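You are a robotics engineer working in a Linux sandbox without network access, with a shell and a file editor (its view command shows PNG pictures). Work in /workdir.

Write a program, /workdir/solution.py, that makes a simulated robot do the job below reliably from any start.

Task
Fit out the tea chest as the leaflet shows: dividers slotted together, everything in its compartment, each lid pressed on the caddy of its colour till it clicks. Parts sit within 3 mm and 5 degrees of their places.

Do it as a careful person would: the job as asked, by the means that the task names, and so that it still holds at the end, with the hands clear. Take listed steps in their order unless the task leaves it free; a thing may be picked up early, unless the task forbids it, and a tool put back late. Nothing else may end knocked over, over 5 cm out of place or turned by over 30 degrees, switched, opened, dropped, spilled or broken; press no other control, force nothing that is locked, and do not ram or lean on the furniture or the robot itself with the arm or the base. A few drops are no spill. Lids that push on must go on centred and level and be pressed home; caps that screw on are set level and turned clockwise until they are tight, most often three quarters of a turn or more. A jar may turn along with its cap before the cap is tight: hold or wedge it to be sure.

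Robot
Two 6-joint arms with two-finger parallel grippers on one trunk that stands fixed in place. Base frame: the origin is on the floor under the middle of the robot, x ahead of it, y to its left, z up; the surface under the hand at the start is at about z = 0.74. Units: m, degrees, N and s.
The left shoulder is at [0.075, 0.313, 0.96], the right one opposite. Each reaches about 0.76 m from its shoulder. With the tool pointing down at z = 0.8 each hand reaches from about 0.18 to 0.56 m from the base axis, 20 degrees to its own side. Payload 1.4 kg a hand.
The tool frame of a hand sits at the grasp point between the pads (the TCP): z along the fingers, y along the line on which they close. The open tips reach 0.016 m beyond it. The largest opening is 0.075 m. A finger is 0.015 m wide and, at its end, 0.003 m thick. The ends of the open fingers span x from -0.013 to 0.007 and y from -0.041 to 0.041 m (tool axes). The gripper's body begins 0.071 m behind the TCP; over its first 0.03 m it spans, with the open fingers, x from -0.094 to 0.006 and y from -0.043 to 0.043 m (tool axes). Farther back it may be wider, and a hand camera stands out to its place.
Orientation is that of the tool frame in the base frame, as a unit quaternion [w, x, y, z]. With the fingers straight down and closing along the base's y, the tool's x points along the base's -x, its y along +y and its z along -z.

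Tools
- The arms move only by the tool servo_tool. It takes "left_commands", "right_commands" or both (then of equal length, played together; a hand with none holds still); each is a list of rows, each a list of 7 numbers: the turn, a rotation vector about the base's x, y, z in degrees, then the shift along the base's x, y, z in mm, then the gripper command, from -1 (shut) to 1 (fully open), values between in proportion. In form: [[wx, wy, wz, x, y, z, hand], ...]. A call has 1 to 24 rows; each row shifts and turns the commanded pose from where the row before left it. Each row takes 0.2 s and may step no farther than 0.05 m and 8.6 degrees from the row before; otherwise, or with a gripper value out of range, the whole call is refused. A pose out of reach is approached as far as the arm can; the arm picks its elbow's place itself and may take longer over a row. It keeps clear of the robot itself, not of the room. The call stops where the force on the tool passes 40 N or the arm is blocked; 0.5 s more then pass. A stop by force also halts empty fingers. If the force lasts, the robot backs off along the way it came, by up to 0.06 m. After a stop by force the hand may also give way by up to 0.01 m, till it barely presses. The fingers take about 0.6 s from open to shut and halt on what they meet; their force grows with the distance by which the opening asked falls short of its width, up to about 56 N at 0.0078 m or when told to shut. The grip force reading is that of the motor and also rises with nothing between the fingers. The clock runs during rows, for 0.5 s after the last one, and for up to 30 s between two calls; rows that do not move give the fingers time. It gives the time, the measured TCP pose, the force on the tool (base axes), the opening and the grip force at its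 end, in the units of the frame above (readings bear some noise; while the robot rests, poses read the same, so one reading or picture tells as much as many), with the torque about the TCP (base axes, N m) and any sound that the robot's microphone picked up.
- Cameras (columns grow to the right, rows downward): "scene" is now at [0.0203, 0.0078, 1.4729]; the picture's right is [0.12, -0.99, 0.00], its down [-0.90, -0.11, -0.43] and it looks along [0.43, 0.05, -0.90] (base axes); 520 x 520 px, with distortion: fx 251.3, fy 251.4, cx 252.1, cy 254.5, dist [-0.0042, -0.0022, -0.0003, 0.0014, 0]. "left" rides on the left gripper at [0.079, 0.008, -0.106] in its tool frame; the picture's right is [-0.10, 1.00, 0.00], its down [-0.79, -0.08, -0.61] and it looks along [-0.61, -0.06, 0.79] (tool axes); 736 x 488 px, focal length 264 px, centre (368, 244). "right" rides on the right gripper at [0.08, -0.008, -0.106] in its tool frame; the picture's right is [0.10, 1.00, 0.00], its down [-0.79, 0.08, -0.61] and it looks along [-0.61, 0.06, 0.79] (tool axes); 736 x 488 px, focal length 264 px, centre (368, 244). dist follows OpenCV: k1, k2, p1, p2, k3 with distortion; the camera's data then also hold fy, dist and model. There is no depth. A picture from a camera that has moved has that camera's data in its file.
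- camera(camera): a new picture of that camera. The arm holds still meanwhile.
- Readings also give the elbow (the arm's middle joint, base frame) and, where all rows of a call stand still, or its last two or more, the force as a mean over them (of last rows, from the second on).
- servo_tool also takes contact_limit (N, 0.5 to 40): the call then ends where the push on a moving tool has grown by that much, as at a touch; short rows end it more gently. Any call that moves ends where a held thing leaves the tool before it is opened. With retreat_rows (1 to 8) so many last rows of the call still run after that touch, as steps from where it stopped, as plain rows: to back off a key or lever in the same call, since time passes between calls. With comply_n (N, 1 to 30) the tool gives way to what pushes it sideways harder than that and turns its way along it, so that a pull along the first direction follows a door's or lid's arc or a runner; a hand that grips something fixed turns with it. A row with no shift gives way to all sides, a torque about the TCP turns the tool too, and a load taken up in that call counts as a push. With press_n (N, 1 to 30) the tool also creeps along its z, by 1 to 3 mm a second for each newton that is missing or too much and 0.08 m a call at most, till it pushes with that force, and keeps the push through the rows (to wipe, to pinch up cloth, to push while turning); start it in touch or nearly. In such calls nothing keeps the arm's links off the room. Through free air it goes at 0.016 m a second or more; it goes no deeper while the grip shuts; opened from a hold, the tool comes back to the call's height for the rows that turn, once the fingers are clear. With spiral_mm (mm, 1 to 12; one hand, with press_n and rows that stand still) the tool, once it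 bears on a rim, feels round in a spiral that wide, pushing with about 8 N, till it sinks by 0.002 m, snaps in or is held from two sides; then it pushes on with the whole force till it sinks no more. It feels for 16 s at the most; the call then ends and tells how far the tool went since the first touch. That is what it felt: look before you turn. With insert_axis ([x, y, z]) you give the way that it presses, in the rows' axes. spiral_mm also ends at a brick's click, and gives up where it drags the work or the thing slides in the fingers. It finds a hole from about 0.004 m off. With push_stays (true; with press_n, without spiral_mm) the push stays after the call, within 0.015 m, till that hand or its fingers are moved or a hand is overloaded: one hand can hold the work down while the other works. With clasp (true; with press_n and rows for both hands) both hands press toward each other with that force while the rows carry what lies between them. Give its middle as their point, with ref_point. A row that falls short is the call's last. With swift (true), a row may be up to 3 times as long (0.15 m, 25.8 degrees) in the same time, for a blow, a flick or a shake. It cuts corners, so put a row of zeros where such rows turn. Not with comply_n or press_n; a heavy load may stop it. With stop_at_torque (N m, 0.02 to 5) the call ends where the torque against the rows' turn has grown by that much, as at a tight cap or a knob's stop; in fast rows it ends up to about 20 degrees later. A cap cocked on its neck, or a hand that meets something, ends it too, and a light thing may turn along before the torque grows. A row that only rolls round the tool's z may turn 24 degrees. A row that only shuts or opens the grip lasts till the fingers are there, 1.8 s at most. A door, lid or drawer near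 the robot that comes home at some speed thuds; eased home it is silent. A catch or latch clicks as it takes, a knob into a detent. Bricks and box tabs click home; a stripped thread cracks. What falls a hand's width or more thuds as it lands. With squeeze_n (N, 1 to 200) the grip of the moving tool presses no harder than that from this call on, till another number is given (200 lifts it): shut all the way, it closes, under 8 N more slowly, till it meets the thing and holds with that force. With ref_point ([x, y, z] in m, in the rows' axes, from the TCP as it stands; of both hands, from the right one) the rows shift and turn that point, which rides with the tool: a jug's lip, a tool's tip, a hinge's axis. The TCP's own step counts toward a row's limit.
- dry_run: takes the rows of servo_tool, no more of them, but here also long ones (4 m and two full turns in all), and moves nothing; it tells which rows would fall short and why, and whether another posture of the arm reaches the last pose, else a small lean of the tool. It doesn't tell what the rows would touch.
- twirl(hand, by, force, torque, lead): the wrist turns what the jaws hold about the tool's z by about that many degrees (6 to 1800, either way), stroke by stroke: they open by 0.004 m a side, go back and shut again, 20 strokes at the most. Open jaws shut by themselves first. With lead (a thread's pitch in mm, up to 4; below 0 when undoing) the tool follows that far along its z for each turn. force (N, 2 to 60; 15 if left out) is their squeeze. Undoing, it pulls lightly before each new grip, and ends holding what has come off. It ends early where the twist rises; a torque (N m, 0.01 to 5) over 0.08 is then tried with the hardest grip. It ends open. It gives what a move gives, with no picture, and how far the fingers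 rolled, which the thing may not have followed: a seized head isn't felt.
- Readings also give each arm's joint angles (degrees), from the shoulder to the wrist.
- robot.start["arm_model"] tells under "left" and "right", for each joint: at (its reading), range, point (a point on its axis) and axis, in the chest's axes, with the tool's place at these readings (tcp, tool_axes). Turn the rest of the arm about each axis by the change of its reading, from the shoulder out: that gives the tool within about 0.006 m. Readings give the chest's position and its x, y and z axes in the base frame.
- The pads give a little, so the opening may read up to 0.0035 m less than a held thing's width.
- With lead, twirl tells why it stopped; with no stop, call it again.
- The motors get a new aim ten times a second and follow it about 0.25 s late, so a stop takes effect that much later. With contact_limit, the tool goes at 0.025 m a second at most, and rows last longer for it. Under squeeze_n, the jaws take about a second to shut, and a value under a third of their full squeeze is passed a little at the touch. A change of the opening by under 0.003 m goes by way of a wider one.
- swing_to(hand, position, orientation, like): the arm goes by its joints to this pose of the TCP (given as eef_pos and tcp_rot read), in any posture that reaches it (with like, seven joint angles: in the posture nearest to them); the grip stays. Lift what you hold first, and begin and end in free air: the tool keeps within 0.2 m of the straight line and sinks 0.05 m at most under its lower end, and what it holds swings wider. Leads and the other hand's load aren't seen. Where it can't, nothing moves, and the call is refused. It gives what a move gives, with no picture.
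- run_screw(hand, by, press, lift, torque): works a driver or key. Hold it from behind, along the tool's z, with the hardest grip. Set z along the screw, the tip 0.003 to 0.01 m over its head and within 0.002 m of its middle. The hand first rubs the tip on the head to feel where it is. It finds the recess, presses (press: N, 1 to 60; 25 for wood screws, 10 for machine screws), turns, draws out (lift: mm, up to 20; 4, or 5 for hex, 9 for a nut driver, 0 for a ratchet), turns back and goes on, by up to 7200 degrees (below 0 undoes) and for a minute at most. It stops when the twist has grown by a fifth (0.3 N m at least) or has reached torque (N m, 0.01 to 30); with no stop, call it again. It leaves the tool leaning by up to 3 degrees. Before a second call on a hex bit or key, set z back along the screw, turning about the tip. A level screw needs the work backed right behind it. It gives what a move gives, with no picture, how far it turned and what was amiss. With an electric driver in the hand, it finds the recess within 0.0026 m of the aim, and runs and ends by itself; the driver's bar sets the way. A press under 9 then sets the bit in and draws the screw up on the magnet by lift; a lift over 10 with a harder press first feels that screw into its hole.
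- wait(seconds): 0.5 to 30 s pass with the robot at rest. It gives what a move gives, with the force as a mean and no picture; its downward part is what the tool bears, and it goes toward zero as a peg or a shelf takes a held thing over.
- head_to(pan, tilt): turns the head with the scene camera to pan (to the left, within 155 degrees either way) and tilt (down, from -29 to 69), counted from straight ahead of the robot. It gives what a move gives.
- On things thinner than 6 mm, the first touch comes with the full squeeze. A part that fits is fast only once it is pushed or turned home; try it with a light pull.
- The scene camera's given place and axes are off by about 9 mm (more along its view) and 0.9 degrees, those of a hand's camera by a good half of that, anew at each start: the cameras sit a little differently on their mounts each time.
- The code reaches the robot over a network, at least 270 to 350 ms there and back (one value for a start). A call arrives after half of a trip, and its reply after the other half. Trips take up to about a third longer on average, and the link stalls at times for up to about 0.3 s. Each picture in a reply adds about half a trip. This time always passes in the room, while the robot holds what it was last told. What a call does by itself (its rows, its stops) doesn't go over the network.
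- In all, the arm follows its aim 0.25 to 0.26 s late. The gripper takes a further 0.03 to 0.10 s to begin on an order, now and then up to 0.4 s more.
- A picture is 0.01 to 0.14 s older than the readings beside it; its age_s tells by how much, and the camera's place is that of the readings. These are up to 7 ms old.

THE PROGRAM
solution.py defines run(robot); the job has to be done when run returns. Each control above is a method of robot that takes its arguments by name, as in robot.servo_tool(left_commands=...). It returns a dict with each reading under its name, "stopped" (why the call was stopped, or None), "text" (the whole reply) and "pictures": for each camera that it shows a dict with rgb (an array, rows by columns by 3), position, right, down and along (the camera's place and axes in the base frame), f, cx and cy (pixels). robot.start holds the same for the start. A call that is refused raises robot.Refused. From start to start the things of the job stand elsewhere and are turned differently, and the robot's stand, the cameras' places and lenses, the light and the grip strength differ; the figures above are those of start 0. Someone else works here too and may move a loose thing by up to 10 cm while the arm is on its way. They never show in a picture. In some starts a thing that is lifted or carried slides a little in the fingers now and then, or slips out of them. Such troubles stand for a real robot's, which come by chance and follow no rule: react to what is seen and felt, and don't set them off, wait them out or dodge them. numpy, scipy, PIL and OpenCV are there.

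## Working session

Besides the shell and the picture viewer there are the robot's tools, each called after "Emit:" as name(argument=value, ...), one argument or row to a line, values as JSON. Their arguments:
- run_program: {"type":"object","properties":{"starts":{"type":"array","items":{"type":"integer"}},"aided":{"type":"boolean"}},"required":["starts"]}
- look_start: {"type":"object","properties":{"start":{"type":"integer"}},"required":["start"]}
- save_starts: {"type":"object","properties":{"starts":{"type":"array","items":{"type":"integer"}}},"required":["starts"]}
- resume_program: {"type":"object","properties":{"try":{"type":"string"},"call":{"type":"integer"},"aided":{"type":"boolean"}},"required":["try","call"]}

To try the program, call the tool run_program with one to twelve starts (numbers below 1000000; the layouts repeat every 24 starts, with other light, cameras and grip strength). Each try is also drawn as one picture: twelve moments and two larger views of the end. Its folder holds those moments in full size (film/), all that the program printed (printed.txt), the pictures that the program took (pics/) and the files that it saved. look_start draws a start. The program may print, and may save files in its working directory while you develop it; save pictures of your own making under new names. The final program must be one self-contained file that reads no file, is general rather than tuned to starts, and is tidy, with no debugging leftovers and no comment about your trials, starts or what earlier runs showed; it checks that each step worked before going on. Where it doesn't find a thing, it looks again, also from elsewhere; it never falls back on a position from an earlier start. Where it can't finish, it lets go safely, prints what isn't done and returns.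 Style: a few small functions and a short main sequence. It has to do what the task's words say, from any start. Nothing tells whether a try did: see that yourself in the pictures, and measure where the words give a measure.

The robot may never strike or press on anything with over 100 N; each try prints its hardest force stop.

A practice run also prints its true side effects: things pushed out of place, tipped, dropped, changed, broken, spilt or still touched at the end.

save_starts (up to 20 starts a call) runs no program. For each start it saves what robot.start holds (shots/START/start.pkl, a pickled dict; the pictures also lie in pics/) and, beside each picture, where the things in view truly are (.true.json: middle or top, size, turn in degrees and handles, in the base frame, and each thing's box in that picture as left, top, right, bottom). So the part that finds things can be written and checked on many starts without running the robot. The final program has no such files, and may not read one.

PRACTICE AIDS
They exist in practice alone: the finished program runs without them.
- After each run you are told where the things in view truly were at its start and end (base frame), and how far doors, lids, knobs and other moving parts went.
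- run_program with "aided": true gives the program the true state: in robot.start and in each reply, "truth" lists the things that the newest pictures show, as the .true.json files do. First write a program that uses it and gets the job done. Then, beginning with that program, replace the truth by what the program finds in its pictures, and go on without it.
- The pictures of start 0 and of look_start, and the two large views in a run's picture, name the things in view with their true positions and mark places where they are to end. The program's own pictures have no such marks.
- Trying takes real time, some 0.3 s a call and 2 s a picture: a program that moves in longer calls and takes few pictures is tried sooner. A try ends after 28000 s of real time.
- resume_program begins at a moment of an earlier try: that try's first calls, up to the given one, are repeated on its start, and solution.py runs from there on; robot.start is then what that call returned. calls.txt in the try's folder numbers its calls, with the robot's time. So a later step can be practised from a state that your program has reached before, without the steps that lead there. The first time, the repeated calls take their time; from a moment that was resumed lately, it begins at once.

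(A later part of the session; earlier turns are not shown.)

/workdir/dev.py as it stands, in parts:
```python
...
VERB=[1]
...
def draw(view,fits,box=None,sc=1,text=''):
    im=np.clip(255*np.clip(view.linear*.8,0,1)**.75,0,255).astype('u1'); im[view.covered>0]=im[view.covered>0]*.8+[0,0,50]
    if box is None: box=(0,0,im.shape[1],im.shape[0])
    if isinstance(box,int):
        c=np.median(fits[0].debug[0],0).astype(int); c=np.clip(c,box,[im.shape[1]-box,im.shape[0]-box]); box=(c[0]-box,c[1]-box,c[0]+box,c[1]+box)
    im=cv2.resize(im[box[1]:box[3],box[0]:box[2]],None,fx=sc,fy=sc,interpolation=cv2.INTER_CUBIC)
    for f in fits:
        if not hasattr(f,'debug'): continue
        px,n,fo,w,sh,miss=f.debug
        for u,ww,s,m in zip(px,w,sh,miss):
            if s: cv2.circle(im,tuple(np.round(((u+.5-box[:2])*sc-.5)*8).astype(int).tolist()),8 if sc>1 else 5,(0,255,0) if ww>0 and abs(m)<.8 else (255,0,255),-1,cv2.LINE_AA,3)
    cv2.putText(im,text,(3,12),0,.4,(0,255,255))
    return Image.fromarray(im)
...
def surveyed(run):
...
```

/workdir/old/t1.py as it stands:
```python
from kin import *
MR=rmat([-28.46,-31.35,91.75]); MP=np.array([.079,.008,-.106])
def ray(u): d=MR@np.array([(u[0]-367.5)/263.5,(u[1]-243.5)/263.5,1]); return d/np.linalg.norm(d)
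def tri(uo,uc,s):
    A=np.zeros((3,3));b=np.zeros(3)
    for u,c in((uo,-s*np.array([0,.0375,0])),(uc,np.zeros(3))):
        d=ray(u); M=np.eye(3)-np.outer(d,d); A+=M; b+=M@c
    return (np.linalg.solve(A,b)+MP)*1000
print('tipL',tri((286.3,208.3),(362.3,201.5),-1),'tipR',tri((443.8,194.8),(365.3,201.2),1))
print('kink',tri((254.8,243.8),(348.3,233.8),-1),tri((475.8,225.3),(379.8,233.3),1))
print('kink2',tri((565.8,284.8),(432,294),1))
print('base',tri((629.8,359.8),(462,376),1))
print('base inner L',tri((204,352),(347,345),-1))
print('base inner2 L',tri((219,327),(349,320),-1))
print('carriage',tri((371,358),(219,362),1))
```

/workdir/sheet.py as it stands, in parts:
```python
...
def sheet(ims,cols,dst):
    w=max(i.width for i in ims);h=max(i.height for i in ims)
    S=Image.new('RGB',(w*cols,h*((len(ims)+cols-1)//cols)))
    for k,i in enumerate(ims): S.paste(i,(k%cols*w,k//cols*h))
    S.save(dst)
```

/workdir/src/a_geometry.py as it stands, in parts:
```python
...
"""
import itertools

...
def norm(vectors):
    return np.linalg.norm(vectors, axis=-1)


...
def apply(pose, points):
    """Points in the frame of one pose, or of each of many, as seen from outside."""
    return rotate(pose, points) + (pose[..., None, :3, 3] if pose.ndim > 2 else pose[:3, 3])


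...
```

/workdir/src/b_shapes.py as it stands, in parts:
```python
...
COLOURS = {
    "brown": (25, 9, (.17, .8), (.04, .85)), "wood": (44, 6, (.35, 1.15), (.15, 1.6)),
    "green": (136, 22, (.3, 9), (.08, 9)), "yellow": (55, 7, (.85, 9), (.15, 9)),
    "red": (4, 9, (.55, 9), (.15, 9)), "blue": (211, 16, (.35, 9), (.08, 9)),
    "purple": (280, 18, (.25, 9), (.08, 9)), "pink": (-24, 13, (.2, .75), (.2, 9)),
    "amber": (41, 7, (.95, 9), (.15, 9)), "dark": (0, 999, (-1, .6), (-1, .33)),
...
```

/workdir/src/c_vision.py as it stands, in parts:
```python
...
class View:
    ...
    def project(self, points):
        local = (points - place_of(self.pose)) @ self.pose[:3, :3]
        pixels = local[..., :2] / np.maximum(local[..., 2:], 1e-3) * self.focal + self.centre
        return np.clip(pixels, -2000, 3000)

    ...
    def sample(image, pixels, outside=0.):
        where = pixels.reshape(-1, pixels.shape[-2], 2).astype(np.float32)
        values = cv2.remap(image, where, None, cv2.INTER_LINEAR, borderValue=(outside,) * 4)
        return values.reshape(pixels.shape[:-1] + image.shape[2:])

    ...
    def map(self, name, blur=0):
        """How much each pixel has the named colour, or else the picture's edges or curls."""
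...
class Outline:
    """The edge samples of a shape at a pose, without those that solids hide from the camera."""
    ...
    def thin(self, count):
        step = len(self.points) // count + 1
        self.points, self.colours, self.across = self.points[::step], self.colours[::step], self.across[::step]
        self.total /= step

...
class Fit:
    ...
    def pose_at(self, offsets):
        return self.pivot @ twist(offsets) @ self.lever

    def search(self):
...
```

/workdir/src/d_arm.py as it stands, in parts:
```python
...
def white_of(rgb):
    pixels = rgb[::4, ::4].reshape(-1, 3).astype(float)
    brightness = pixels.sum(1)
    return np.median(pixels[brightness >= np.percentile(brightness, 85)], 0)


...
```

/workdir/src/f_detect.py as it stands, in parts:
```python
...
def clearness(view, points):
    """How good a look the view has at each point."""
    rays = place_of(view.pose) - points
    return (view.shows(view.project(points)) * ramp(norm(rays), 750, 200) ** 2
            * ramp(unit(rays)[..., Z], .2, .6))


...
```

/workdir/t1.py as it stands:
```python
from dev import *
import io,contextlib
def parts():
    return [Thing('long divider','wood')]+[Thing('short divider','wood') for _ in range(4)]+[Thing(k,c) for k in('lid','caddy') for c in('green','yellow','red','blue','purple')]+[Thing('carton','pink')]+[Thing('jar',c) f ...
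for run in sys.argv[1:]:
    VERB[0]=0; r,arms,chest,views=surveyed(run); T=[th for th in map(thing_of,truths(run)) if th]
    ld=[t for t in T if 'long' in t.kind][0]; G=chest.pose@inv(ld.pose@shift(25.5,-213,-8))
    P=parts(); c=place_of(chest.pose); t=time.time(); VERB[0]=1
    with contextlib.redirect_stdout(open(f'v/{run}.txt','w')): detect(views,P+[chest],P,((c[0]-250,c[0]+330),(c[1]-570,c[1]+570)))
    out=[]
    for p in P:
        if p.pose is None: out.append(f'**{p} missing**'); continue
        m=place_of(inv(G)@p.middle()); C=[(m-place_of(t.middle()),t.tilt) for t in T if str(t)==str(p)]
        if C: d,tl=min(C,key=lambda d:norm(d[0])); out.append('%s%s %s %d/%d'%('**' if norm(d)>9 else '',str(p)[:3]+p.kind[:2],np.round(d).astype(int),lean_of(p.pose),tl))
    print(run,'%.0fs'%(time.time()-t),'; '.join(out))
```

```bash
cd /workdir; cat src/c_vision.py src/f_detect.py
```

```text
# ---------------------------------------------------------------- vision

class Thing:
    def __init__(self, kind, colour, pose=None, place=None):
        self.kind, self.colour, self.pose, self.place = kind, colour, pose, place
        self.size, self.round = np.array(KINDS[kind][1], float), KINDS[kind][2]

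    def __str__(self):
        return f"{self.colour} {self.kind}"

    def edges(self, eye):
        return KINDS[self.kind][0](eye, self.colour)

    def middle(self, pose=None):
        return (self.pose if pose is None else pose) @ shift(z=self.size[Z] / 2)

    def solids(self, pose=None):
        """The boxes or cylinders it is made of: middle pose, half size, whether round."""
        middle = self.middle(pose)
        if self.kind != "chest":
            return [(middle, self.size / 2, self.round)]
        walls = [((x, 0, 0), (5.5, 149, 22.5)) for x in (-59.5, 59.5)]
        walls += [((0, y, 0), (65, 5.5, 22.5)) for y in (-143.5, 143.5)]
        return [(middle @ shift(*at), np.array(half), False) for at, half in walls]


def hidden(eye, points, solids):
    """Which points one of the solids hides from the eye."""
    result = np.zeros(len(points), bool)
    for middle, half, is_round in solids:
        if is_round:
            local = apply(inv(middle), eye)
            middle = middle @ turn(Z, np.degrees(np.arctan2(local[Y], local[X])))
        origin = apply(inv(middle), points)
        ray = apply(inv(middle), eye) - origin + 1e-6
        first, last = np.sort([(side * half - origin) / ray for side in (-1, 1)], 0)
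        result |= np.maximum(first.max(1), 1.5 / norm(ray)) < np.minimum(last.min(1), 1)
    return result


def ramp(values, low, high):
    return np.clip((values - low) / (high - low), 0, 1)


class View:
    """A picture with its camera's pose; colours are counted relative to the table's white."""

    def __init__(self, picture, pose, white):
        self.pose, self.focal = pose, picture["f"]
        self.centre = np.array([picture["cx"], picture["cy"]]) - .5
        self.linear = (picture["rgb"] / white).astype(np.float32)
        self.smooth = cv2.GaussianBlur(self.linear, (0, 0), .7)
        self.covered = np.zeros(self.smooth.shape[:2], np.float32)
        self.maps = {}

    def project(self, points):
        local = (points - place_of(self.pose)) @ self.pose[:3, :3]
        pixels = local[..., :2] / np.maximum(local[..., 2:], 1e-3) * self.focal + self.centre
        return np.clip(pixels, -2000, 3000)

    def cast(self, pixels, height):
        """Where the rays through the pixels meet a level plane."""
        flat = (np.asarray(pixels) - self.centre) / self.focal
        rays = rotate(self.pose, np.concatenate([flat, np.ones_like(flat[..., :1])], -1))
        run = (height - self.pose[Z, 3]) / np.minimum(rays[..., 2:], -1e-3)
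        return place_of(self.pose) + rays * run

    @staticmethod
    def sample(image, pixels, outside=0.):
        where = pixels.reshape(-1, pixels.shape[-2], 2).astype(np.float32)
        values = cv2.remap(image, where, None, cv2.INTER_LINEAR, borderValue=(outside,) * 4)
        return values.reshape(pixels.shape[:-1] + image.shape[2:])

    def shows(self, pixels):
        return self.sample(self.covered, pixels, 1.) == 0

    def cover(self, tool, opening, margin=5):
        """Marks the pixels that the camera's own hand takes up."""
        sections = finger_sections(opening)
        parts = [finger[k:k + 2].reshape(-1, 3) for finger in sections for k in range(len(FINGER) - 1)]
        parts.append(np.transpose(grid((-94, 6), (-44, 44), (-63, -125))))
        mask = np.zeros(self.covered.shape, np.uint8)
        for corners in parts:
            pixels = np.round(self.project(apply(tool, corners))).astype(np.int32)
            cv2.fillConvexPoly(mask, cv2.convexHull(pixels), 1)
        self.covered = cv2.dilate(mask, np.ones((margin, margin), np.uint8)).astype(np.float32)

    def map(self, name, blur=0):
        """How much each pixel has the named colour, or else the picture's edges or curls."""
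        if (name, blur) not in self.maps:
            if blur:
                result = cv2.GaussianBlur(self.map(name), (0, 0), blur)
            else:
                result = self.colour_map(*COLOURS[name]) if name in COLOURS else getattr(self, name)()
                result[self.covered > 0] = 0
            self.maps[name, blur] = result
        return self.maps[name, blur]

    def edges(self):
        """The direction of each pixel's edge, as the cosine and sine of twice its angle."""
        smooth = np.log(cv2.GaussianBlur(self.smooth, (0, 0), .6) + .06)
        gx, gy = (cv2.Sobel(smooth, -1, *order, scale=1 / 8) for order in ((1, 0), (0, 1)))
        xx, yy, xy = (cv2.transform(a * b, np.ones((1, 3))) for a, b in ((gx, gx), (gy, gy), (gx, gy)))
        return np.dstack([xx - yy, 2 * xy]) / (xx + yy + 6e-4)[..., None]

    def curls(self):
        """Where white things have edges that run in many directions."""
        busy = cv2.GaussianBlur(norm(self.map("edges")), (0, 0), 6) - norm(self.map("edges", 6))
        return 3 * busy * self.map("white", 6) ** 2

    def colour_map(self, hue, spread, saturation, brightness):
        if "hue" not in self.maps:
            red, green, blue = cv2.split(np.log(self.smooth + .04))
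            strength, angle = cv2.cartToPolar(red - (green + blue) / 2, (green - blue) * .866)
            self.maps["hue"] = np.degrees(angle), strength, np.exp(cv2.max(red, cv2.max(green, blue))) - .04
        angle, strength, value = self.maps["hue"]
        off = np.abs(angle - hue % 360)
        result = ramp(np.minimum(off, 360 - off), 2 * spread, spread)
        for measure, (low, high) in ((strength, saturation), (value, brightness)):
            result *= ramp(measure, low - .2 * abs(low), low + .2 * abs(low)) * ramp(measure, 1.2 * high, .8 * high)
        return result


class Outline:
    """The edge samples of a shape at a pose, without those that solids hide from the camera."""

    def __init__(self, view, edges_of, pose, solids=()):
        eye = apply(inv(pose), place_of(view.pose))
        points, along, outward, colours = np.split(np.vstack(edges_of(eye)), [3, 6, 9], 1)
        across = unit(np.cross(along, points - eye))
        across *= np.where(np.sum(across * outward, 1) < 0, -1, 1)[:, None]
        keep = ~hidden(place_of(view.pose), apply(pose, points), solids)
        keep &= norm(np.cross(along, unit(points - eye))) > .25
        self.total, self.points, self.colours = len(points), points[keep], colours[keep, 0]
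        self.across = (across * norm(points - eye)[:, None] / view.focal)[keep]

    def thin(self, count):
        step = len(self.points) // count + 1
        self.points, self.colours, self.across = self.points[::step], self.colours[::step], self.across[::step]
        self.total /= step

    def groups(self):
        return [(name, self.colours == k) for k, name in enumerate(COLOURS) if k in self.colours]

    def rough_score(self, view, poses, blur):
        """How well the blurred picture bears out each of many poses."""
        inner, outer = (view.project(apply(poses, self.points + side * blur * self.across))
                        for side in (-1, 1))
        nx, ny = np.moveaxis(unit(outer - inner), -1, 0)
        edge = view.sample(view.map("edges", blur * .6), (inner + outer) / 2)
        score = (edge[..., 0] * (nx * nx - ny * ny) + edge[..., 1] * 2 * nx * ny).sum(-1)
        for colour, group in self.groups():
            image = view.map(colour, blur * .6)
            contrast = view.sample(image, inner[:, group]) - view.sample(image, outer[:, group])
            score += contrast.sum(-1) * (.3 if colour in ("white", "dark") else 1.5)
        return score / self.total

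    def match(self, view, pose, reach):
        """Looks across each sample for an edge. Gives its normal, offset, weight and colour."""
        pixels = view.project(apply(pose, self.points))
        normals = unit(view.project(apply(pose, self.points + self.across)) - pixels)
        offsets = np.arange(-reach - 1, reach + 1.1, .5)
        track = pixels[:, None] + normals[:, None] * offsets[:, None]
        aside = normals[:, None, ::-1] * [-1.2, 1.2]
        strips = np.array([view.sample(view.smooth, track + k * aside) for k in (-1, 0, 1)])
        profile = strips.mean(0)
        slope = norm(profile[:, 2:] - profile[:, :-2])
        slant = norm(strips[2] - strips[0])[:, 2:-2] / 2.4
        left, here, right = slope[:, :-2], slope[:, 1:-1], slope[:, 2:]
        strength = here / (profile[:, 2:-2].mean(-1) + .15)
        merit = (here >= left) * (here > right) * (here > 2 * slant) * ramp(strength, .012, .03)
        merit *= strength / (strength + .1) * np.exp(-.5 * (offsets[2:-2] / reach) ** 2)
        tint = np.full(len(pixels), np.nan)
        for colour, group in self.groups():
            inner, outer = (view.sample(view.map(colour), track[group, 2:-2] + k * normals[group, None])
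                            for k in (-2, 2))
            merit[group] *= .6 / reach + np.clip(inner - outer, 0, 1)
            tint[group] = inner[:, inner.shape[1] // 2]
        at = np.arange(len(pixels)), merit.argmax(1)
        bulge = np.maximum(2 * here[at] - left[at] - right[at], 1e-6)
        offset = offsets[2:-2][at[1]] + .25 * (right[at] - left[at]) / bulge
        clear = view.shows(track)
        middle = len(offsets) // 2
        shown = clear[:, middle - 4:middle + 5].all(1)
        weight = shown * clear[at[0], at[1] + 2] * (merit[at] > 0) * np.maximum(ramp(strength[at], 0, .08), .3)
        if reach > 4:
            weight *= np.where(np.isnan(tint), .1, ramp(merit[at], 0, .3))
        return pixels, normals, np.where(weight > 0, offset, 0), weight, shown, tint


class Fit:
    """Fits a shape's edges to a picture.

    The shape may shift and turn about the pivot by about the given spread (six numbers).
    The result has the pose, the share of the samples that show, the share of these that
    lie on an edge (support) and have their colour (tint), and the remaining spread.
    """

    def __init__(self, view, edges_of, start, pivot, spread, solids=(), search=True):
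        self.view, self.edges_of, self.solids = view, edges_of, solids
        self.pivot, self.lever, self.prior = pivot, inv(pivot) @ start, np.array(spread, float)
        self.pose, self.offset, self.spread = start, np.zeros(6), self.prior
        self.shown = self.support = self.tint = self.quality = 0.
        extent = self.search() if search else 0
        for reach in (20, 14, 8, 4, 3, 2, 2):
            if reach <= max(4, extent):
                self.refine(reach)

    def pose_at(self, offsets):
        return self.pivot @ twist(offsets) @ self.lever

    def search(self):
        outline = Outline(self.view, self.edges_of, self.pose, self.solids)
        if len(outline.points) < 8:
            return 0
        pixels = self.view.project(apply(self.pose, outline.points))
        swing = self.view.project(apply(self.pose_at(np.diag(self.prior)), outline.points)) - pixels
        swing = np.median(norm(swing), 1).max()
        outline.thin(70)
        random, best = np.random.default_rng(0), np.zeros((1, 6))
        for count, width in ((1200, 1.2), (500, .3), (300, .12)):
            offsets = best[np.arange(count) % len(best)] + random.normal(size=(count, 6)) * self.prior * width
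            offsets = np.vstack([best, offsets])
            blur = 6 if swing * width > 18 else 3 if swing * width > 5 else 1.5
            score = outline.rough_score(self.view, self.pose_at(offsets), blur)
            best = offsets[np.argsort(.004 * norm(offsets / self.prior) ** 2 - score)[:10]]
        self.offset, self.pose = best[0], self.pose_at(best[0])
        return min(1.5 * swing, np.linalg.eigvalsh(np.cov(pixels.T))[0] ** .5 / 2)

    def refine(self, reach):
        outline = Outline(self.view, self.edges_of, self.pose, self.solids)
        if len(outline.points) < 8:
            return
        pixels, normals, found, weight, shown, tint = outline.match(self.view, self.pose, reach)
        for _ in range(4):
            poses = self.pose_at(self.offset + .01 * np.eye(7, 6))
            moved = np.sum((self.view.project(apply(poses, outline.points)) - pixels) * normals, -1)
            miss, slopes = found - moved[6], (moved[:6] - moved[6]) / .01
            trust = weight / (1 + (miss / (reach * .2)) ** 2) / (reach * .3) ** 2
            information = (slopes * trust) @ slopes.T + np.diag(self.prior ** -2.)
            pull = slopes @ (trust * miss) - self.offset / self.prior ** 2
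            self.offset = self.offset + np.linalg.solve(information, pull)
        self.pose, self.spread = self.pose_at(self.offset), np.sqrt(np.diag(inv(information)))
        self.shown = shown.sum() / outline.total
        self.support = np.sum((weight > 0) & (abs(miss) < .8)) / max(shown.sum(), 12)
        tint = tint[shown & ~np.isnan(tint)]
        self.tint = tint.sum() / max(len(tint), 4)
        self.quality = self.support * (.3 + .7 * ramp(self.tint, .1, .6))
        self.debug = (pixels, normals, found, weight, shown, miss)


# ---------------------------------------------------------------- finding things

def solids_of(things, but=()):
    return [solid for thing in things if thing.pose is not None and thing not in but
            for solid in thing.solids()]


def distances(points, solids):
    """How far each point is from the nearest of the solids; below zero inside."""
    nearest = np.full(points.shape[:-1], 1e3)
    for middle, half, is_round in solids:
        local = abs((points - place_of(middle)) @ middle[:3, :3])
        if is_round:
            local, half = np.stack([norm(local[..., :2]), local[..., Z]], -1), half[1:]
        gap = local - half
        nearest = np.minimum(nearest, norm(np.maximum(gap, 0)) + np.minimum(gap.max(-1), 0))
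    return nearest


def clearness(view, points):
    """How good a look the view has at each point."""
    rays = place_of(view.pose) - points
    return (view.shows(view.project(points)) * ramp(norm(rays), 750, 200) ** 2
            * ramp(unit(rays)[..., Z], .2, .6))


def likely_spots(views, thing, region):
    """The spots in the region where the views agree best on the thing's colour."""
    spots = np.stack(grid(*(np.arange(low, high, 5) for low, high in region),
                          [TABLE + 4 + thing.size[Z] * .55]), -1)
    votes, weights = 0, .15
    for view in views:
        for chunk in [spots]:
            weight = clearness(view, chunk)
            image = view.map("curls" if thing.colour == "white" else thing.colour, 3)
            votes, weights = votes + weight * view.sample(image, view.project(chunk)), weights + weight
    votes = votes / weights
    while votes.max() > .05:
        best = spots[np.argmax(votes)]
        yield best, votes.max()
        votes[norm(spots - best) < 35] = 0


def rests(thing, toppled):
    """The attitudes in which a thing may rest, each with the height of its middle."""
    width, depth, height = thing.size
    if not toppled:
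        headings = [0] if thing.round else np.arange(0, 90 if width == depth else 180, 30)
        return [(turn(Z, heading), height / 2) for heading in headings]
    lying = [(turn(Z, heading) @ turn(X, 90), depth / 2) for heading in np.arange(0, 360, 30)]
    return lying + [(turn(X, 180), height / 2)] * thing.round


def fit_thing(view, thing, pose, slack, lean, solids, heading=None, height=4):
    """Fits a thing that may have shifted by the slack and leant by the angle from the pose."""
    pivot = shift(*place_of(thing.middle(pose))) @ turn(Z, heading_of(pose))
    spread = (*np.broadcast_to(slack, 2), height, lean, lean, heading or lean)
    return Fit(view, thing.edges, pose, pivot, spread, solids)


def examine(views, thing, spot, toppled, solids):
    """The pose near a spot that fits the thing best, and how well the clearest views agree."""
    probes = spot + np.array([(0, 0, 0), (30, 0, 0), (-30, 0, 0), (0, 30, 0), (0, -30, 0), (0, 0, 30)])
    merits = [np.mean(clearness(view, probes) * ~hidden(place_of(view.pose), probes, solids)) for view in views]
    views = [views[k] for k in np.argsort(merits)[::-1][:3] if merits[k] > .04]
    slack = (14 + max(thing.size[X] - 50, 0) / 4, 14)
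    starts = [shift(*spot[:2], TABLE + 4 + height) @ attitude @ shift(z=-thing.size[Z] / 2)
              for attitude, height in rests(thing, toppled)]
    lean = 1 if "divider" in thing.kind else 6
    best = None, 0
    for view in views[:2]:
        fits = [fit_thing(view, thing, start, slack, lean, solids, 12) for start in starts]
        for fit in sorted(fits, key=lambda fit: -fit.quality)[:2]:
            if fit.quality < .3:
                continue
            checks = [fit] + [fit_thing(other, thing, fit.pose, 3, min(lean, 4), solids, height=3)
                              for other in views if other is not view]
            quality = np.average([check.quality for check in checks] + [0],
                                 weights=[check.shown ** 2 for check in checks] + [.05])
            if quality > best[1]:
                best = max(checks, key=lambda check: check.quality * check.shown).pose, quality
        if best[1] > .65:
            break
    return best


def detect(views, things, wanted, region):
    """Looks in the views for the wanted things; those it finds get their poses."""
    for toppled, least in ((False, .6), (True, .6), (False, .42), (True, .42)):
        for thing in wanted:
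            if thing.pose is not None:
                continue
            solids, found = solids_of(things), []
            spots = (spot for spot, _ in likely_spots(views, thing, region) if distances(spot, solids) > 8)
            for spot in itertools.islice(spots, 5):
                pose, quality = examine(views, thing, spot, toppled, solids)
                if quality > least and distances(place_of(thing.middle(pose)), solids) > min(thing.size) / 2:
                    found.append((quality, pose))
                LOG('examine', thing, toppled, spot, quality, '' if pose is None else untwist(thing.middle(pose)))
                if found and quality > .72:
                    break
            if found:
                thing.pose = max(found, key=lambda entry: entry[0])[1]
```

```bash
cd /workdir; cat src/d_arm.py src/e_survey.py m1.py zdev.py; tail -n 30 v/008_start*.txt
```

```text
# ---------------------------------------------------------------- arms

TABLE = 740.
CRUISE = TABLE + 92
FRICTION = np.array([.15, .38, .3, .3, .24, .19])
# What may be amiss with an arm: joint offsets, the seat of its hand, the seat of its base.
ERROR_SPREAD = np.array([.8, 1, 1, 4, 3, 4, 1, 1, .7, .3, .3, .2, 10, 2.5, 4, .25, .8, .01])
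PARKED = np.array([-8., -22, 112, 78, 90, -8])


def camera_pose(picture):
    pose = shift(*np.multiply(picture["position"], 1000))
    axes = np.transpose([picture[axis] for axis in ("right", "down", "along")])
    pose[:3, :3] = Rotation.from_matrix(axes).as_matrix()
    return pose


def white_of(rgb):
    pixels = rgb[::4, ::4].reshape(-1, 3).astype(float)
    brightness = pixels.sum(1)
    return np.median(pixels[brightness >= np.percentile(brightness, 85)], 0)


class Arm:
    """One arm. Its methods take and give true poses; joint angles are as they are read."""

    def __init__(self, robot, name, side):
        self.robot, self.name, self.side = robot, name, side
        self.error = np.zeros(len(ERROR_SPREAD))
        self.grip, self.load, self.white = 1., None, None
        self.take_reading(robot.start)
        self.command, self.drift = self.joints.copy(), np.zeros(6)
        self.given_mount = inv(forward(side, self.joints)) @ camera_pose(robot.start["pictures"][name])
        self.mount = self.given_mount

    def take_reading(self, reply):
        w, x, y, z = reply[f"{self.name}_tcp_rot"]
        pose = shift(*np.multiply(reply[f"{self.name}_eef_pos"], 1000))
        pose[:3, :3] = Rotation.from_quat([x, y, z, w]).as_matrix()
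        self.joints = inverse(self.side, pose)[0]
        self.opening = reply[f"{self.name}_grip_width"] * 1000
        self.force = np.array(reply[f"{self.name}_force"])
        self.reply = reply

    @staticmethod
    def joint_errors(joints, error):
        """By how much the joints truly differ from their readings: offsets, and sag."""
        out = np.sin(np.radians(np.cumsum(joints[..., 1:4], -1) - [0, ELBOW_BEND, 0]))
        return error[:6] + out @ [[0, .57, 0, 0, 0, 0], [0, .3, .15, 0, 0, 0], [0, 0, .1, .7, 0, 0]]

    def base_error(self, error):
        return shift(*shoulder(self.side)) @ twist(error[12:]) @ shift(*-shoulder(self.side))

    def tool_at(self, joints, error=None):
        error = self.error if error is None else error
        true = joints + self.joint_errors(joints, error)
        return self.base_error(error) @ forward(self.side, true) @ twist(error[6:12])

    @property
    def tool(self):
        return self.tool_at(self.joints)

    def joints_for(self, tool):
        """The joint readings for the pose(s), and the margin left to the arm's limits."""
        tool = inv(self.base_error(self.error)) @ tool @ inv(twist(self.error[6:12]))
        true, slack = inverse(self.side, tool)
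        joints = true - self.joint_errors(true - self.joint_errors(true, self.error), self.error)
        room = np.minimum(joints - LOWEST, HIGHEST - joints).min(-1) - 3
        return joints, np.minimum(np.minimum(room, slack - 2), joints[..., 2] - ELBOW_BEND - 6)

    def reaches(self, tool):
        return self.joints_for(tool)[1] > 0

    def drawn_in(self, tool):
        """The pose, drawn toward the shoulder as far as it takes to reach it."""
        inward = unit((shoulder(self.side) - place_of(tool)) * [1, 1, 0])
        poses = shift(*np.outer(inward, np.arange(0, 150, 2))) @ tool
        return poses[np.argmax(self.reaches(poses))]

    def points(self):
        """Points on the hand and on what it holds, in the tool frame."""
        points = hand_points(self.opening)
        if self.load:
            thing, hold = self.load
            corners = np.transpose(grid((-.5, 0, .5), (-.5, .5), (0, 1))) * thing.size
            points = np.vstack([points, apply(hold, corners)])
        return points

    def bottom(self, tool):
        return apply(tool, self.points())[..., Z].min(-1)

    def play(self, path, **options):
        """Commands a list of joint angles, a row for each. Returns why it stopped, if it did."""
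        path = np.vstack([self.command, *path])
        poses = forward(self.side, path)
        rows = [[*map(float, step[3:]), *map(float, step[:3]), self.grip]
                for step in step_between(poses[:-1], poses[1:])]
        for first in range(0, len(rows), 24):
            reply = self.robot.servo_tool(**{f"{self.name}_commands": rows[first:first + 24]}, **options)
            self.take_reading(reply)
            if reply["stopped"]:
                self.command = self.joints.copy()
                return reply["stopped"]
        for move in np.diff(path, axis=0):
            self.drift = np.clip(self.drift + move, -FRICTION, FRICTION)
        self.command = path[-1]
        return None

    def swing(self, start, end, pace=38.):
        """Rows that lead by the joints from start to end."""
        for count in itertools.count(1):
            path = np.linspace(start, end, count + 1)
            poses = forward(self.side, path)
            steps = step_between(poses[:-1], poses[1:])
            if norm(steps[:, :3]).max() <= pace and norm(steps[:, 3:]).max() <= 8:
                return list(path[1:])

    def line(self, start, goal, pace):
        """Rows that lead straight from the joint angles at start to the goal pose."""
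        pose = self.tool_at(start)
        step = step_between(pose, goal)
        count = int(max(norm(step[:3]) / pace, norm(step[3:]) / min(6, pace / 2))) + 1
        path = [start]
        for k in range(1, count + 1):
            path += self.swing(path[-1], self.joints_for(self.drawn_in(stepped(pose, step * k / count)))[0])
        return path[1:]

    def raised(self, tool, height):
        return self.drawn_in(shift(z=max(0, height - self.bottom(tool))) @ tool)

    def route(self, goal):
        """Rows that lead up, over all that stands on the table, and down to the goal."""
        for height in CRUISE + np.arange(0, 120, 15):
            up, over = (self.raised(pose, height) for pose in (self.tool_at(self.command), goal))
            across = self.swing(self.joints_for(up)[0], self.joints_for(over)[0])
            if self.bottom(self.tool_at(np.array(across))).min() > CRUISE - 4:
                break
        rise = self.line(self.command, up, 25)
        rise += rise[-1:] * (len(rise) > 1)
        descent = self.line(across[-1], goal, 20)
        return rise + across + across[-1:] * (len(descent) > 1) + descent

    def move(self, path):
        """Plays a path through free air and notes where the robot's own aim has ended up."""
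        stopped = self.play(path)
        if stopped:
            raise Setback(f"the {self.name} arm was stopped: {stopped}")

    def travel(self, goal):
        self.move(self.route(goal))

    def slide(self, goal, pace=12.):
        self.move(self.line(self.command, goal, pace))

    def park(self):
        if abs(self.joints - PARKED).max() > 3:
            self.travel(self.tool_at(PARKED))

        self.grip = float(np.clip(2 * opening / FULL_OPENING - 1, -1, 1))

    def look(self):
        picture = self.robot.camera(camera=self.name)["pictures"][self.name]
        self.joints = inverse(self.side, camera_pose(picture) @ inv(self.given_mount))[0]
        if self.white is None:
            self.white = white_of(picture["rgb"])
        view = View(picture, self.tool @ self.mount, self.white)
        view.cover(self.tool, self.opening)
        view.arm, view.joints = self, self.joints
        return view


# ---------------------------------------------------------------- getting to know the place

def find_chest(robot):
    """The chest, roughly, as the scene camera sees it."""
    picture = robot.camera(camera="scene")["pictures"]["scene"]
    view = View(picture, camera_pose(picture), white_of(picture["rgb"]))
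    chest = Thing("chest", "brown")
    fits = [Fit(view, chest.edges, start, start, (60, 60, 8, 1, 1, 5))
            for start in shift(*grid((430, 570), (-150, 0, 150)), TABLE)]
    best = max(fits, key=lambda fit: fit.quality)
    LOG('scene chest', untwist(best.pose), best.quality)
    if best.quality < .4:
        raise Setback("the chest is not to be seen")
    chest.pose = shift(*best.pose[:2, 3], TABLE) @ turn(Z, heading_of(best.pose))
    return chest


def vantages(arm, chest, lowest=CRUISE + 10):
    """Many tool poses that the arm reaches, well above the table and short of the leaflet."""
    random = np.random.default_rng(1)
    bearing, out, height, aim, tilt, roll = random.uniform(
        (-75, 200, lowest + 15, -100, -20, -15), (40, 600, 1030, 100, 50, 15), (6000, 6)).T
    tools = (shift(*shoulder(arm.side)[:2], height) @ turn(Z, arm.side * bearing) @ shift(x=out)
             @ pointing(aim, tilt) @ turn(X, roll))
    tools = tools[arm.joints_for(tools)[1] > 6]
    points = apply(tools, hand_points(FULL_OPENING)[::3])
    middle = place_of(chest.pose)
    return tools[(points[..., Z].min(1) > lowest) & (points[..., X].min(1) > 150)
                 & (points[..., X].max(1) < middle[X] + 130)
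                 & (abs(points[..., Y] - middle[Y]).max(1) < 530)
                 & ((points[..., Y] * arm.side).min(1) > -150)]


def in_sight(arm, tools, points, margin=15):
    """For each tool pose, which points the open hand's camera would show."""
    picture = arm.robot.start["pictures"][arm.name]
    view = View(picture, np.eye(4), 1.)
    view.cover(inv(arm.mount), FULL_OPENING, 2 * margin)
    view.covered[:margin] = view.covered[:, :margin] = view.covered[:, -margin:] = 1
    return view.shows(view.project(apply(inv(tools @ arm.mount), points)))


def find_fingers(arm, view):
    """Sets the camera's place on the hand by the look of the fingers."""
    view.covered[:] = 0
    view.maps.clear()
    start = view.pose @ inv(arm.given_mount)
    fit = Fit(view, lambda eye: finger_edges(arm.opening), start, view.pose, (5, 5, 6, .4, .4, .4))
    LOG('fingers', arm.name, fit.offset, fit.support)
    return fit.support, inv(fit.pose) @ view.pose


def adjust(arms, chest, sightings):
    """Finds the arms' errors and the chest's pose that best explain where it was seen."""
    size = len(ERROR_SPREAD)
    first = np.array([*chest.pose[:2, 3], heading_of(chest.pose)])

    def unpack(values):
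        x, y, heading = first + values[-3:]
        return values[:-3].reshape(-1, size), shift(x, y, TABLE) @ turn(Z, heading)

    def misses(values):
        errors, pose = unpack(values)
        result = [(errors / ERROR_SPREAD).ravel(), values[-3:] / [30, 30, 5]]
        for arm, error in zip(arms, errors):
            if sightings[arm]:
                joints, seen = map(np.array, zip(*sightings[arm]))
                miss = untwist(inv(arm.tool_at(joints, error)) @ pose @ inv(arm.mount @ seen))
                miss = miss / [1.5, 1.5, 1.5, .3, .3, .3]
                result.append((miss / (1 + (miss / 3) ** 2) ** .25).ravel())
        return np.concatenate(result)

    solution = least_squares(misses, np.concatenate([arm.error for arm in arms] + [np.zeros(3)]))
    errors, chest.pose = unpack(solution.x)
    for arm, error in zip(arms, errors):
        arm.error = error
    return np.sqrt(np.mean(solution.fun[2 * size + 3:] ** 2))


def calibrate(arms, chest):
    """Shows each hand's camera the chest from several postures. Returns the pictures."""
    sightings, views = {arm: [] for arm in arms}, []
    corners = np.transpose(grid((-65, 0, 65), (-149, -75, 0, 75, 149), (0, 45)))
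    for arm in arms:
        visited, mounts = [], []
        while len(sightings[arm]) < 6 and len(visited) < 10:
            tools = vantages(arm, chest, CRUISE + (10 if len(sightings[arm]) > 1 else 40))
            shown = in_sight(arm, tools, apply(chest.pose, corners), 25).mean(1)
            distance = norm(place_of(tools @ arm.mount) - place_of(chest.pose))
            joints = arm.joints_for(tools)[0]
            novelty = np.min([norm((joints - other) * [2, 2, 2, 1.5, 1, .5])
                              for other in visited or [joints]], 0)
            choice = np.argmax(np.minimum(novelty, 110) + 500 * shown - np.maximum(distance, 300) * .8)
            visited.append(joints[choice])
            arm.travel(tools[choice])
            view = arm.look()
            mounts.append(find_fingers(arm, view))
            arm.mount = max(mounts, key=lambda mount: mount[0])[1]
            view.pose = arm.tool @ arm.mount
            view.cover(arm.tool, arm.opening)
            view.maps.clear()
            turns = 4.5 if len(sightings[arm]) < 2 else 2
            fit = Fit(view, chest.edges, chest.pose, view.pose, (12, 12, 12, turns, turns, turns))
            fit = Fit(view, chest.edges, fit.pose, fit.pose, (6, 6, 10, 3, 3, 3))
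            views.append(view)
            if fit.quality > .7 and fit.shown > .6:
                sightings[arm].append((arm.joints, inv(view.pose) @ fit.pose))
                misfit = adjust(arms, chest, sightings)
                LOG('calib', arm.name, shown[choice], distance[choice], fit.quality, fit.shown, 'misfit', misfit)
        LOG('error', arm.name, arm.error, place_of(arm.mount) - place_of(arm.given_mount), untwist(chest.pose))
        if len(sightings[arm]) < 4:
            raise Setback(f"the {arm.name} camera does not make out the chest")
        arm.park()
    for view in views:
        view.pose = view.arm.tool_at(view.joints) @ view.arm.mount
    return views


def survey(arms, chest, spots, views=()):
    """Takes pictures until each of the spots has been seen twice from near by."""
    def coverage(arm, tools):
        rays = place_of(tools @ arm.mount)[:, None] - spots
        return in_sight(arm, tools, spots) * ramp(norm(rays), 520, 340) * ramp(unit(rays)[..., Z], .4, .65)

    views = list(views)
    wanted = np.full(len(spots), 1.7)
    for view in views:
        wanted -= coverage(view.arm, view.arm.tool_at(view.joints[None]))[0]
    for arm in arms:
        own = (spots[:, Y] - chest.pose[Y, 3] / 2) * arm.side > 0
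        if not own.any():
            continue
        tools = vantages(arm, chest)
        offered = coverage(arm, tools) * own
        for _ in range(6):
            gain = np.minimum(offered, np.maximum(wanted, 0)).sum(1) - norm(arm.joints_for(tools)[0] - arm.joints) * 2e-4 * own.sum()
            choice = np.argmax(gain)
            LOG('survey', arm.name, gain[choice], np.maximum(wanted, 0)[own].sum())
            if gain[choice] < .015 * own.sum():
                break
            arm.travel(tools[choice])
            views.append(arm.look())
            wanted -= coverage(arm, tools[choice:choice + 1])[0]
            offered[norm(place_of(tools) - place_of(tools[choice])) < 50] = 0
        arm.park()
    return views


def table_spots(chest):
    x, y = grid(np.arange(-215, 300, 35), np.arange(-525, 526, 35))
    spots = np.stack([x, y, np.full(len(x), 30)], 1)
    return spots[(x < 200) | (abs(y) > 190)] + place_of(chest.pose)


def run(robot):
    arms = [Arm(robot, "left", 1), Arm(robot, "right", -1)]
    for arm in arms:
        arm.park()
    chest = find_chest(robot)
    views = calibrate(arms, chest)
    views = survey(arms, chest, table_spots(chest), views)
    robot.camera(camera='scene')


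import pickle, time, traceback
_out = open('out.txt', 'w'); _clock = [0, 0, 0]
np.set_printoptions(precision=2, suppress=True, linewidth=200)
def LOG(*a):
    print('[%d p%d t%d]' % tuple(_clock), *['%.2f' % x if isinstance(x, float) else x for x in a], file=_out, flush=True)
class Recorder:
    def __init__(s, robot):
        s._r = robot; s.start = robot.start; s.Refused = robot.Refused; s.f = open('log.pkl', 'wb'); s.put('start', {}, robot.start)
    def put(s, name, kw, r):
        r = dict(r)
        if r.get('pictures'): r['pictures'] = {c: {k: v for k, v in p.items() if k != 'rgb' or name == 'start'} for c, p in r['pictures'].items()}
        pickle.dump((name, kw, r), s.f); s.f.flush()
    def __getattr__(s, name):
        def call(**kw):
            r = getattr(s._r, name)(**kw); _clock[0] += 1; _clock[1] += name == 'camera'; _clock[2] = r.get('clock', _clock[2]); s.put(name, kw, r)
            if name != 'camera':
                extra = [l for l in r['text'].split('\n') if not l.startswith(('clock', 'left_', 'right_', 'chest ', 'head ', 'left joints', 'right joints'))]
                if extra: LOG('TEXT', *extra)
            return r
        return call
_run = run
def run(robot):
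    t, c = time.time(), time.process_time()
    try: _run(Recorder(robot))
    except Exception: LOG(traceback.format_exc()); print(traceback.format_exc()[-300:])
    LOG('real', time.time() - t, 'cpu', time.process_time() - c)
==> v/008_start25.txt <==

==> v/008_start39.txt <==
examine amber jar False [303.31 295.06 775.9 ] 0.49 [291.66 313.11 768.1   11.26  -8.36  -8.16]
examine amber jar False [338.31 300.06 775.9 ] 0.46 [291.44 311.94 772.64  14.68  -7.06 -12.33]
examine amber jar False [528.31 -94.94 775.9 ] 0 
examine amber jar False [ 528.31 -194.94  775.9 ] 0 
examine amber jar False [303.31 295.06 775.9 ] 0.49 [291.66 313.11 768.1   11.26  -8.36  -8.16]
examine amber jar False [338.31 300.06 775.9 ] 0.46 [291.44 311.94 772.64  14.68  -7.06 -12.33]
examine amber jar False [528.31 -94.94 775.9 ] 0 
examine amber jar False [ 528.31 -194.94  775.9 ] 0 
examine amber jar False [293.31 330.06 775.9 ] 0.50 [291.66 312.98 768.48  11.23  -8.55  -7.2 ]
examine white jar False [378.31 415.06 775.9 ] 0.65 [369.05 417.78 768.41   1.82   1.35 -14.27]
examine white jar False [593.31 355.06 775.9 ] 0.35 [603.12 345.3  772.45   4.24   3.78   5.54]
examine white jar False [618.31 405.06 775.9 ] 0.31 [611.97 368.02 768.24  15.88  -5.61  -9.71]
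examine white jar False [ 473.31 -539.94  775.9 ] 0 
examine white jar False [628.31 355.06 775.9 ] 0.37 [612.38 347.86 770.18   5.26  -9.49  -2.17]
examine white jar False [593.31 355.06 775.9 ] 0.35 [603.12 345.3  772.45   4.24   3.78   5.54]
examine white jar False [618.31 405.06 775.9 ] 0.31 [611.97 368.02 768.24  15.88  -5.61  -9.71]
examine white jar False [ 473.31 -539.94  775.9 ] 0 
examine white jar False [628.31 355.06 775.9 ] 0.37 [612.38 347.86 770.18   5.26  -9.49  -2.17]
examine white jar False [713.31 130.06 775.9 ] 0 
examine amber jar True [303.31 295.06 775.9 ] 0 
examine amber jar True [338.31 300.06 775.9 ] 0 
examine amber jar True [528.31 -94.94 775.9 ] 0 
examine amber jar True [ 528.31 -194.94  775.9 ] 0 
examine amber jar True [293.31 330.06 775.9 ] 0.19 [259.79 326.57 764.33  10.74 114.02 123.83]
examine white jar True [593.31 355.06 775.9 ] 0.73 [619.68 385.08 760.3   86.2   -1.99  -1.53]
examine amber jar False [303.31 295.06 775.9 ] 0.49 [291.66 313.11 768.1   11.26  -8.36  -8.16]
examine amber jar False [338.31 300.06 775.9 ] 0.46 [291.44 311.94 772.64  14.68  -7.06 -12.33]
examine amber jar False [528.31 -94.94 775.9 ] 0 
examine amber jar False [ 528.31 -194.94  775.9 ] 0 
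examine amber jar False [293.31 330.06 775.9 ] 0.50 [291.66 312.98 768.48  11.23  -8.55  -7.2 ]
```

```bash
cd /workdir; cat v/o1; wc -l v/008_start*.txt; (ulimit -v 3000000; timeout 300 /usr/bin/time -v python3 t1.py 008_start39 2>&1 | egrep -v "^\s+(Page|Swaps|File|Socket|Signals|Average|Volun|Invol|Major|Minor)")
```

```text
   0 v/008_start25.txt
  56 v/008_start39.txt
  56 total
timeout: failed to run command ‘/usr/bin/time’: No such file or directory
```

```bash
cd /workdir; cat >> t1.py <<'E'
    import resource; print('rss',resource.getrusage(0).ru_maxrss/1e3,flush=True)
E
time timeout 300 python3 t1.py 008_start39; head -30 v/008_start39.txt
```

```text
008_start39 53s **woolo [-131    1   -4] 0/0; woosh [ 3  2 -2] 0/0; woosh [ 1 -1 -2] 0/0; woosh [ 2 -1 -3] 0/0; **woosh [107 -43   0] 0/0; **greli [-1 -7 -7] 13/12; **yelli [ -5   2 -11] 11/10; greca [1 0 1] 0/0; yelca [ 0 -3  1] 0/0; redca [ 0 -1  3] 0/0; bluca [ 0 -2  2] 0/0; purca [3 2 1] 0/0; pinca [ 1  1 -2] 0/0; ambja [ 6  0 -4] 1/0; ambja [-2  3 -4] 14/13; whija [ 1  2 -1] 2/0; whija [ 7  0 -1] 86/90
rss 1840.28
examine wood long divider False [378.31 140.06 764.9 ] 0.72 [341.86  99.13 763.46   0.18  -0.01   0.14]
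examine wood short divider False [378.31 140.06 764.9 ] 0.78 [ 395.05  141.61  764.88    0.2     0.42 -179.88]
examine wood short divider False [378.31 290.06 764.9 ] 0.78 [392.89 289.05 764.53   0.44   0.28  -0.02]
examine wood short divider False [413.31 240.06 764.9 ] 0.79 [394.44 239.33 764.24   0.2    0.59  -0.1 ]
examine wood short divider False [513.31 100.06 764.9 ] 0.81 [499.25  97.22 766.55   0.25  -0.33  -0.16]
examine green lid False [ 388.31 -559.94  752.8 ] 0.92 [ 384.84 -578.12  746.49   12.55   -4.07   34.03]
examine yellow lid False [ 298.31 -304.94  752.8 ] 0.70 [ 300.65 -289.65  741.91   -5.56  -11.13  -16.78]
examine yellow lid False [ 318.31 -274.94  752.8 ] 0.71 [ 299.81 -289.68  740.69   -5.77  -10.47  -13.21]
examine yellow lid False [ 508.31 -614.94  752.8 ] 0.36 [ 514.2  -631.3   762.     -5.66   -0.98  -11.03]
examine yellow lid False [713.31 270.06 752.8 ] 0.29 [737.12 281.37 748.95   3.75 -14.99  -3.86]
examine yellow lid False [273.31 330.06 752.8 ] 0 
examine red lid False [ 428.31 -344.94  752.8 ] 0.89 [ 436.16 -347.26  745.77   -0.03    1.46   -3.02]
examine blue lid False [ 333.31 -474.94  752.8 ] 0.86 [ 335.17 -494.    746.27    0.62   -1.73    4.5 ]
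examine purple lid False [ 338.31 -159.94  752.8 ] 0.89 [ 332.99 -181.3   744.34    3.11    0.6    14.93]
examine green caddy False [ 383.31 -549.94  777.  ] 0 
examine green caddy False [ 573.31 -419.94  777.  ] 0.83 [ 585.89 -430.1   779.14   -0.57    0.13    9.6 ]
examine yellow caddy False [ 308.31 -299.94  777.  ] 0 
examine yellow caddy False [ 503.31 -589.94  777.  ] 0.76 [ 506.55 -611.32  771.42   -0.06    0.11   -0.62]
examine red caddy False [ 423.31 -339.94  777.  ] 0 
examine red caddy False [ 588.31 -544.94  777.  ] 0.88 [ 596.78 -550.78  780.51   -0.47   -0.39   -3.41]
examine blue caddy False [ 343.31 -469.94  777.  ] 0 
examine blue caddy False [ 343.31 -504.94  777.  ] 0 
examine blue caddy False [ 508.31 -494.94  777.  ] 0.83 [ 510.09 -512.66  779.73   -0.6    -0.12    5.72]
examine purple caddy False [ 748.31 -524.94  777.  ] 0.79 [ 763.59 -530.82  770.79   -0.11   -0.1     2.4 ]
examine pink carton False [443.31 390.06 775.9 ] 0.82 [439.7  382.41 767.46   0.32  -0.22  -2.38]
examine amber jar False [688.31 270.06 775.9 ] 0.65 [708.   274.63 764.68  -0.04  -1.68   2.93]
examine amber jar False [303.31 295.06 775.9 ] 0.49 [291.66 313.11 768.1   11.26  -8.36  -8.16]
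examine amber jar False [338.31 300.06 775.9 ] 0.46 [291.44 311.94 772.64  14.68  -7.06 -12.33]
examine amber jar False [528.31 -94.94 775.9 ] 0 
examine amber jar False [ 528.31 -194.94  775.9 ] 0 
real	1m6.724s
user	1m1.862s
sys	0m4.397s
```

```bash
cd /workdir; python3 - <<'E'
import re
p='src/c_vision.py'; s=open(p).read()
s=s.replace('''        self.linear = (picture["rgb"] / white).astype(np.float32)
        self.smooth = cv2.GaussianBlur(self.linear, (0, 0), .7)
        self.covered = np.zeros(self.smooth.shape[:2], np.float32)
        self.maps = {}
''','''        self.rgb, self.white = picture["rgb"], white
        self.covered = np.zeros(self.rgb.shape[:2], np.uint8)
        self.maps, self.sketches = None, {}

    def patch(self, pixels=((0, 0), (9999, 9999)), margin=0):
        """The part of the picture around the pixels. Only a patch keeps maps, which are large."""
        if self.maps is not None:
            return self
        size = np.array(self.covered.shape[::-1])
        left, top = corner = np.clip(np.min(pixels, 0) - margin, 0, size - 8).astype(int)
        right, bottom = np.clip(np.max(pixels, 0) + margin, corner + 8, size).astype(int)
        patch = copy.copy(self)
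        patch.rgb, patch.covered = self.rgb[top:bottom, left:right], self.covered[top:bottom, left:right]
        patch.centre, patch.maps = self.centre - corner, {}
        return patch

    def glimpse(self, name, points):
        """The named map at the points, read from a small blurred copy."""
        if not self.sketches:
            patch = self.patch()
            self.sketches = {key: patch.map(key, 3)[::4, ::4].copy() for key in (*COLOURS, "curls")}
        return self.sample(self.sketches[name], self.project(points) / 4)
''')
s=s.replace("return self.sample(self.covered, pixels, 1.) == 0","return self.sample(self.covered, pixels, 255) == 0")
s=s.replace("cv2.fillConvexPoly(mask, cv2.convexHull(pixels), 1)","cv2.fillConvexPoly(mask, cv2.convexHull(pixels), 255)")
s=s.replace("np.ones((margin, margin), np.uint8)).astype(np.float32)","np.ones((margin, margin), np.uint8))")
s=s.replace('''                result[self.covered > 0] = 0
''','''                result[self.covered > 0] *= name == "smooth"
''')
s=s.replace('''    def edges(self):
        """The direction''','''    def smooth(self):
        return cv2.GaussianBlur(self.rgb / np.float32(self.white), (0, 0), .7)

    def edges(self):
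        """The direction''')
s=s.replace("self.smooth","self.map(\"smooth\")").replace("view.smooth","view.map(\"smooth\")")
s=s.replace('''        self.view, self.edges_of, self.solids = view, edges_of, solids
''','''        self.edges_of, self.solids = edges_of, solids
''')
s=s.replace('''        extent = self.search() if search else 0
        for reach in (20, 14, 8, 4, 3, 2, 2):
            if reach <= max(4, extent):
''','''        outline = Outline(view, edges_of, start, solids)
        if len(outline.points) < 8:
            return
        pixels = view.project(apply(start, outline.points))
        swing = view.project(apply(self.pose_at(np.diag(self.prior)), outline.points)) - pixels
        swing = np.median(norm(swing), 1).max()
        self.view = view.patch(pixels, 25 + 2.5 * swing)
        self.search(outline, swing)
        for reach in (20, 14, 8, 4, 3, 2, 2):
            if reach <= max(4, min(1.5 * swing, np.linalg.eigvalsh(np.cov(pixels.T))[0] ** .5 / 2)):
''')
s=s.replace(", solids=(), search=True):",", solids=()):")
s=s.replace('''    def search(self):
        outline = Outline(self.view, self.edges_of, self.pose, self.solids)
        if len(outline.points) < 8:
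            return 0
        pixels = self.view.project(apply(self.pose, outline.points))
        swing = self.view.project(apply(self.pose_at(np.diag(self.prior)), outline.points)) - pixels
        swing = np.median(norm(swing), 1).max()
        outline.thin(70)
''','''    def search(self, outline, swing):
        outline.thin(70)
''')
s=s.replace('''        return min(1.5 * swing, np.linalg.eigvalsh(np.cov(pixels.T))[0] ** .5 / 2)
''','')
s=s.replace("self.debug = (pixels, normals","self.debug = (pixels - self.view.centre, normals")
open(p,'w').write(s)
p='src/a_geometry.py'; s=open(p).read(); s=s.replace("import itertools","import copy\nimport itertools"); open(p,'w').write(s)
p='src/e_survey.py'; s=open(p).read(); s=s.replace("    view.maps.clear()\n    start","    start").replace("            view.maps.clear()\n",""); s=s.replace("view.covered[:, -margin:] = 1","view.covered[:, -margin:] = 255"); s=s.replace('white_of(picture["rgb"]))\n    chest','white_of(picture["rgb"])).patch()\n    chest'); open(p,'w').write(s)
p='src/f_detect.py'; s=open(p).read()
s=s.replace('''        for chunk in [spots]:
            weight = clearness(view, chunk)
            image = view.map("curls" if thing.colour == "white" else thing.colour, 3)
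            votes, weights = votes + weight * view.sample(image, view.project(chunk)), weights + weight
''','''        weight = clearness(view, spots)
        votes += weight * view.glimpse("curls" if thing.colour == "white" else thing.colour, spots)
        weights += weight
''')
open(p,'w').write(s)
p='dev.py'; s=open(p).read()
s=s.replace("np.clip(view.linear*.8,0,1)","np.clip(view.rgb/view.white*.8,0,1)").replace("np.median(fits[0].debug[0],0)","np.median(fits[0].debug[0]+view.centre,0)").replace("px,n,fo,w,sh,miss=f.debug","px,n,fo,w,sh,miss=f.debug; px=px+view.centre")
open(p,'w').write(s)
E
cat > t2.py <<'E'
from dev import *
VERB[0]=0; r,arms,chest,views=surveyed('008_start39'); pickle.dump(None,open('/dev/null','wb'))
sheet([draw(v,[],sc=.5,text=str(i)) for i,v in enumerate(views)],'v/a.png',4) if 0 else None
import inspect; print(inspect.signature(sheet)); print(open('sheet.py').read())
E
timeout 100 python3 t2.py; time timeout 300 python3 t1.py 008_start39
```

```text
(ims, cols, dst)
from PIL import Image, ImageDraw
import sys
def sheet(ims,cols,dst):
    w=max(i.width for i in ims);h=max(i.height for i in ims)
    S=Image.new('RGB',(w*cols,h*((len(ims)+cols-1)//cols)))
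    for k,i in enumerate(ims): S.paste(i,(k%cols*w,k//cols*h))
    S.save(dst)

008_start39 59s woolo [ 1  0 -2] 0/0; woosh [ 3  2 -2] 0/0; woosh [ 1 -1 -2] 0/0; woosh [ 2 -1 -3] 0/0; woosh [ 1  1 -2] 0/0; greli [ 0 -7 -6] 13/12; **yelli [ -5   2 -11] 12/10; greca [1 0 1] 0/0; yelca [ 0 -3  1] 0/0; redca [ 0 -1  2] 0/0; bluca [ 0 -2  2] 0/0; purca [3 2 1] 0/0; pinca [ 1  1 -2] 0/0; ambja [ 6  0 -4] 1/0; ambja [-2  3 -4] 13/13; whija [ 1  2 -1] 2/0; whija [ 7  0 -1] 86/90
rss 342.704
real	1m13.007s
user	1m11.217s
sys	0m1.911s
```

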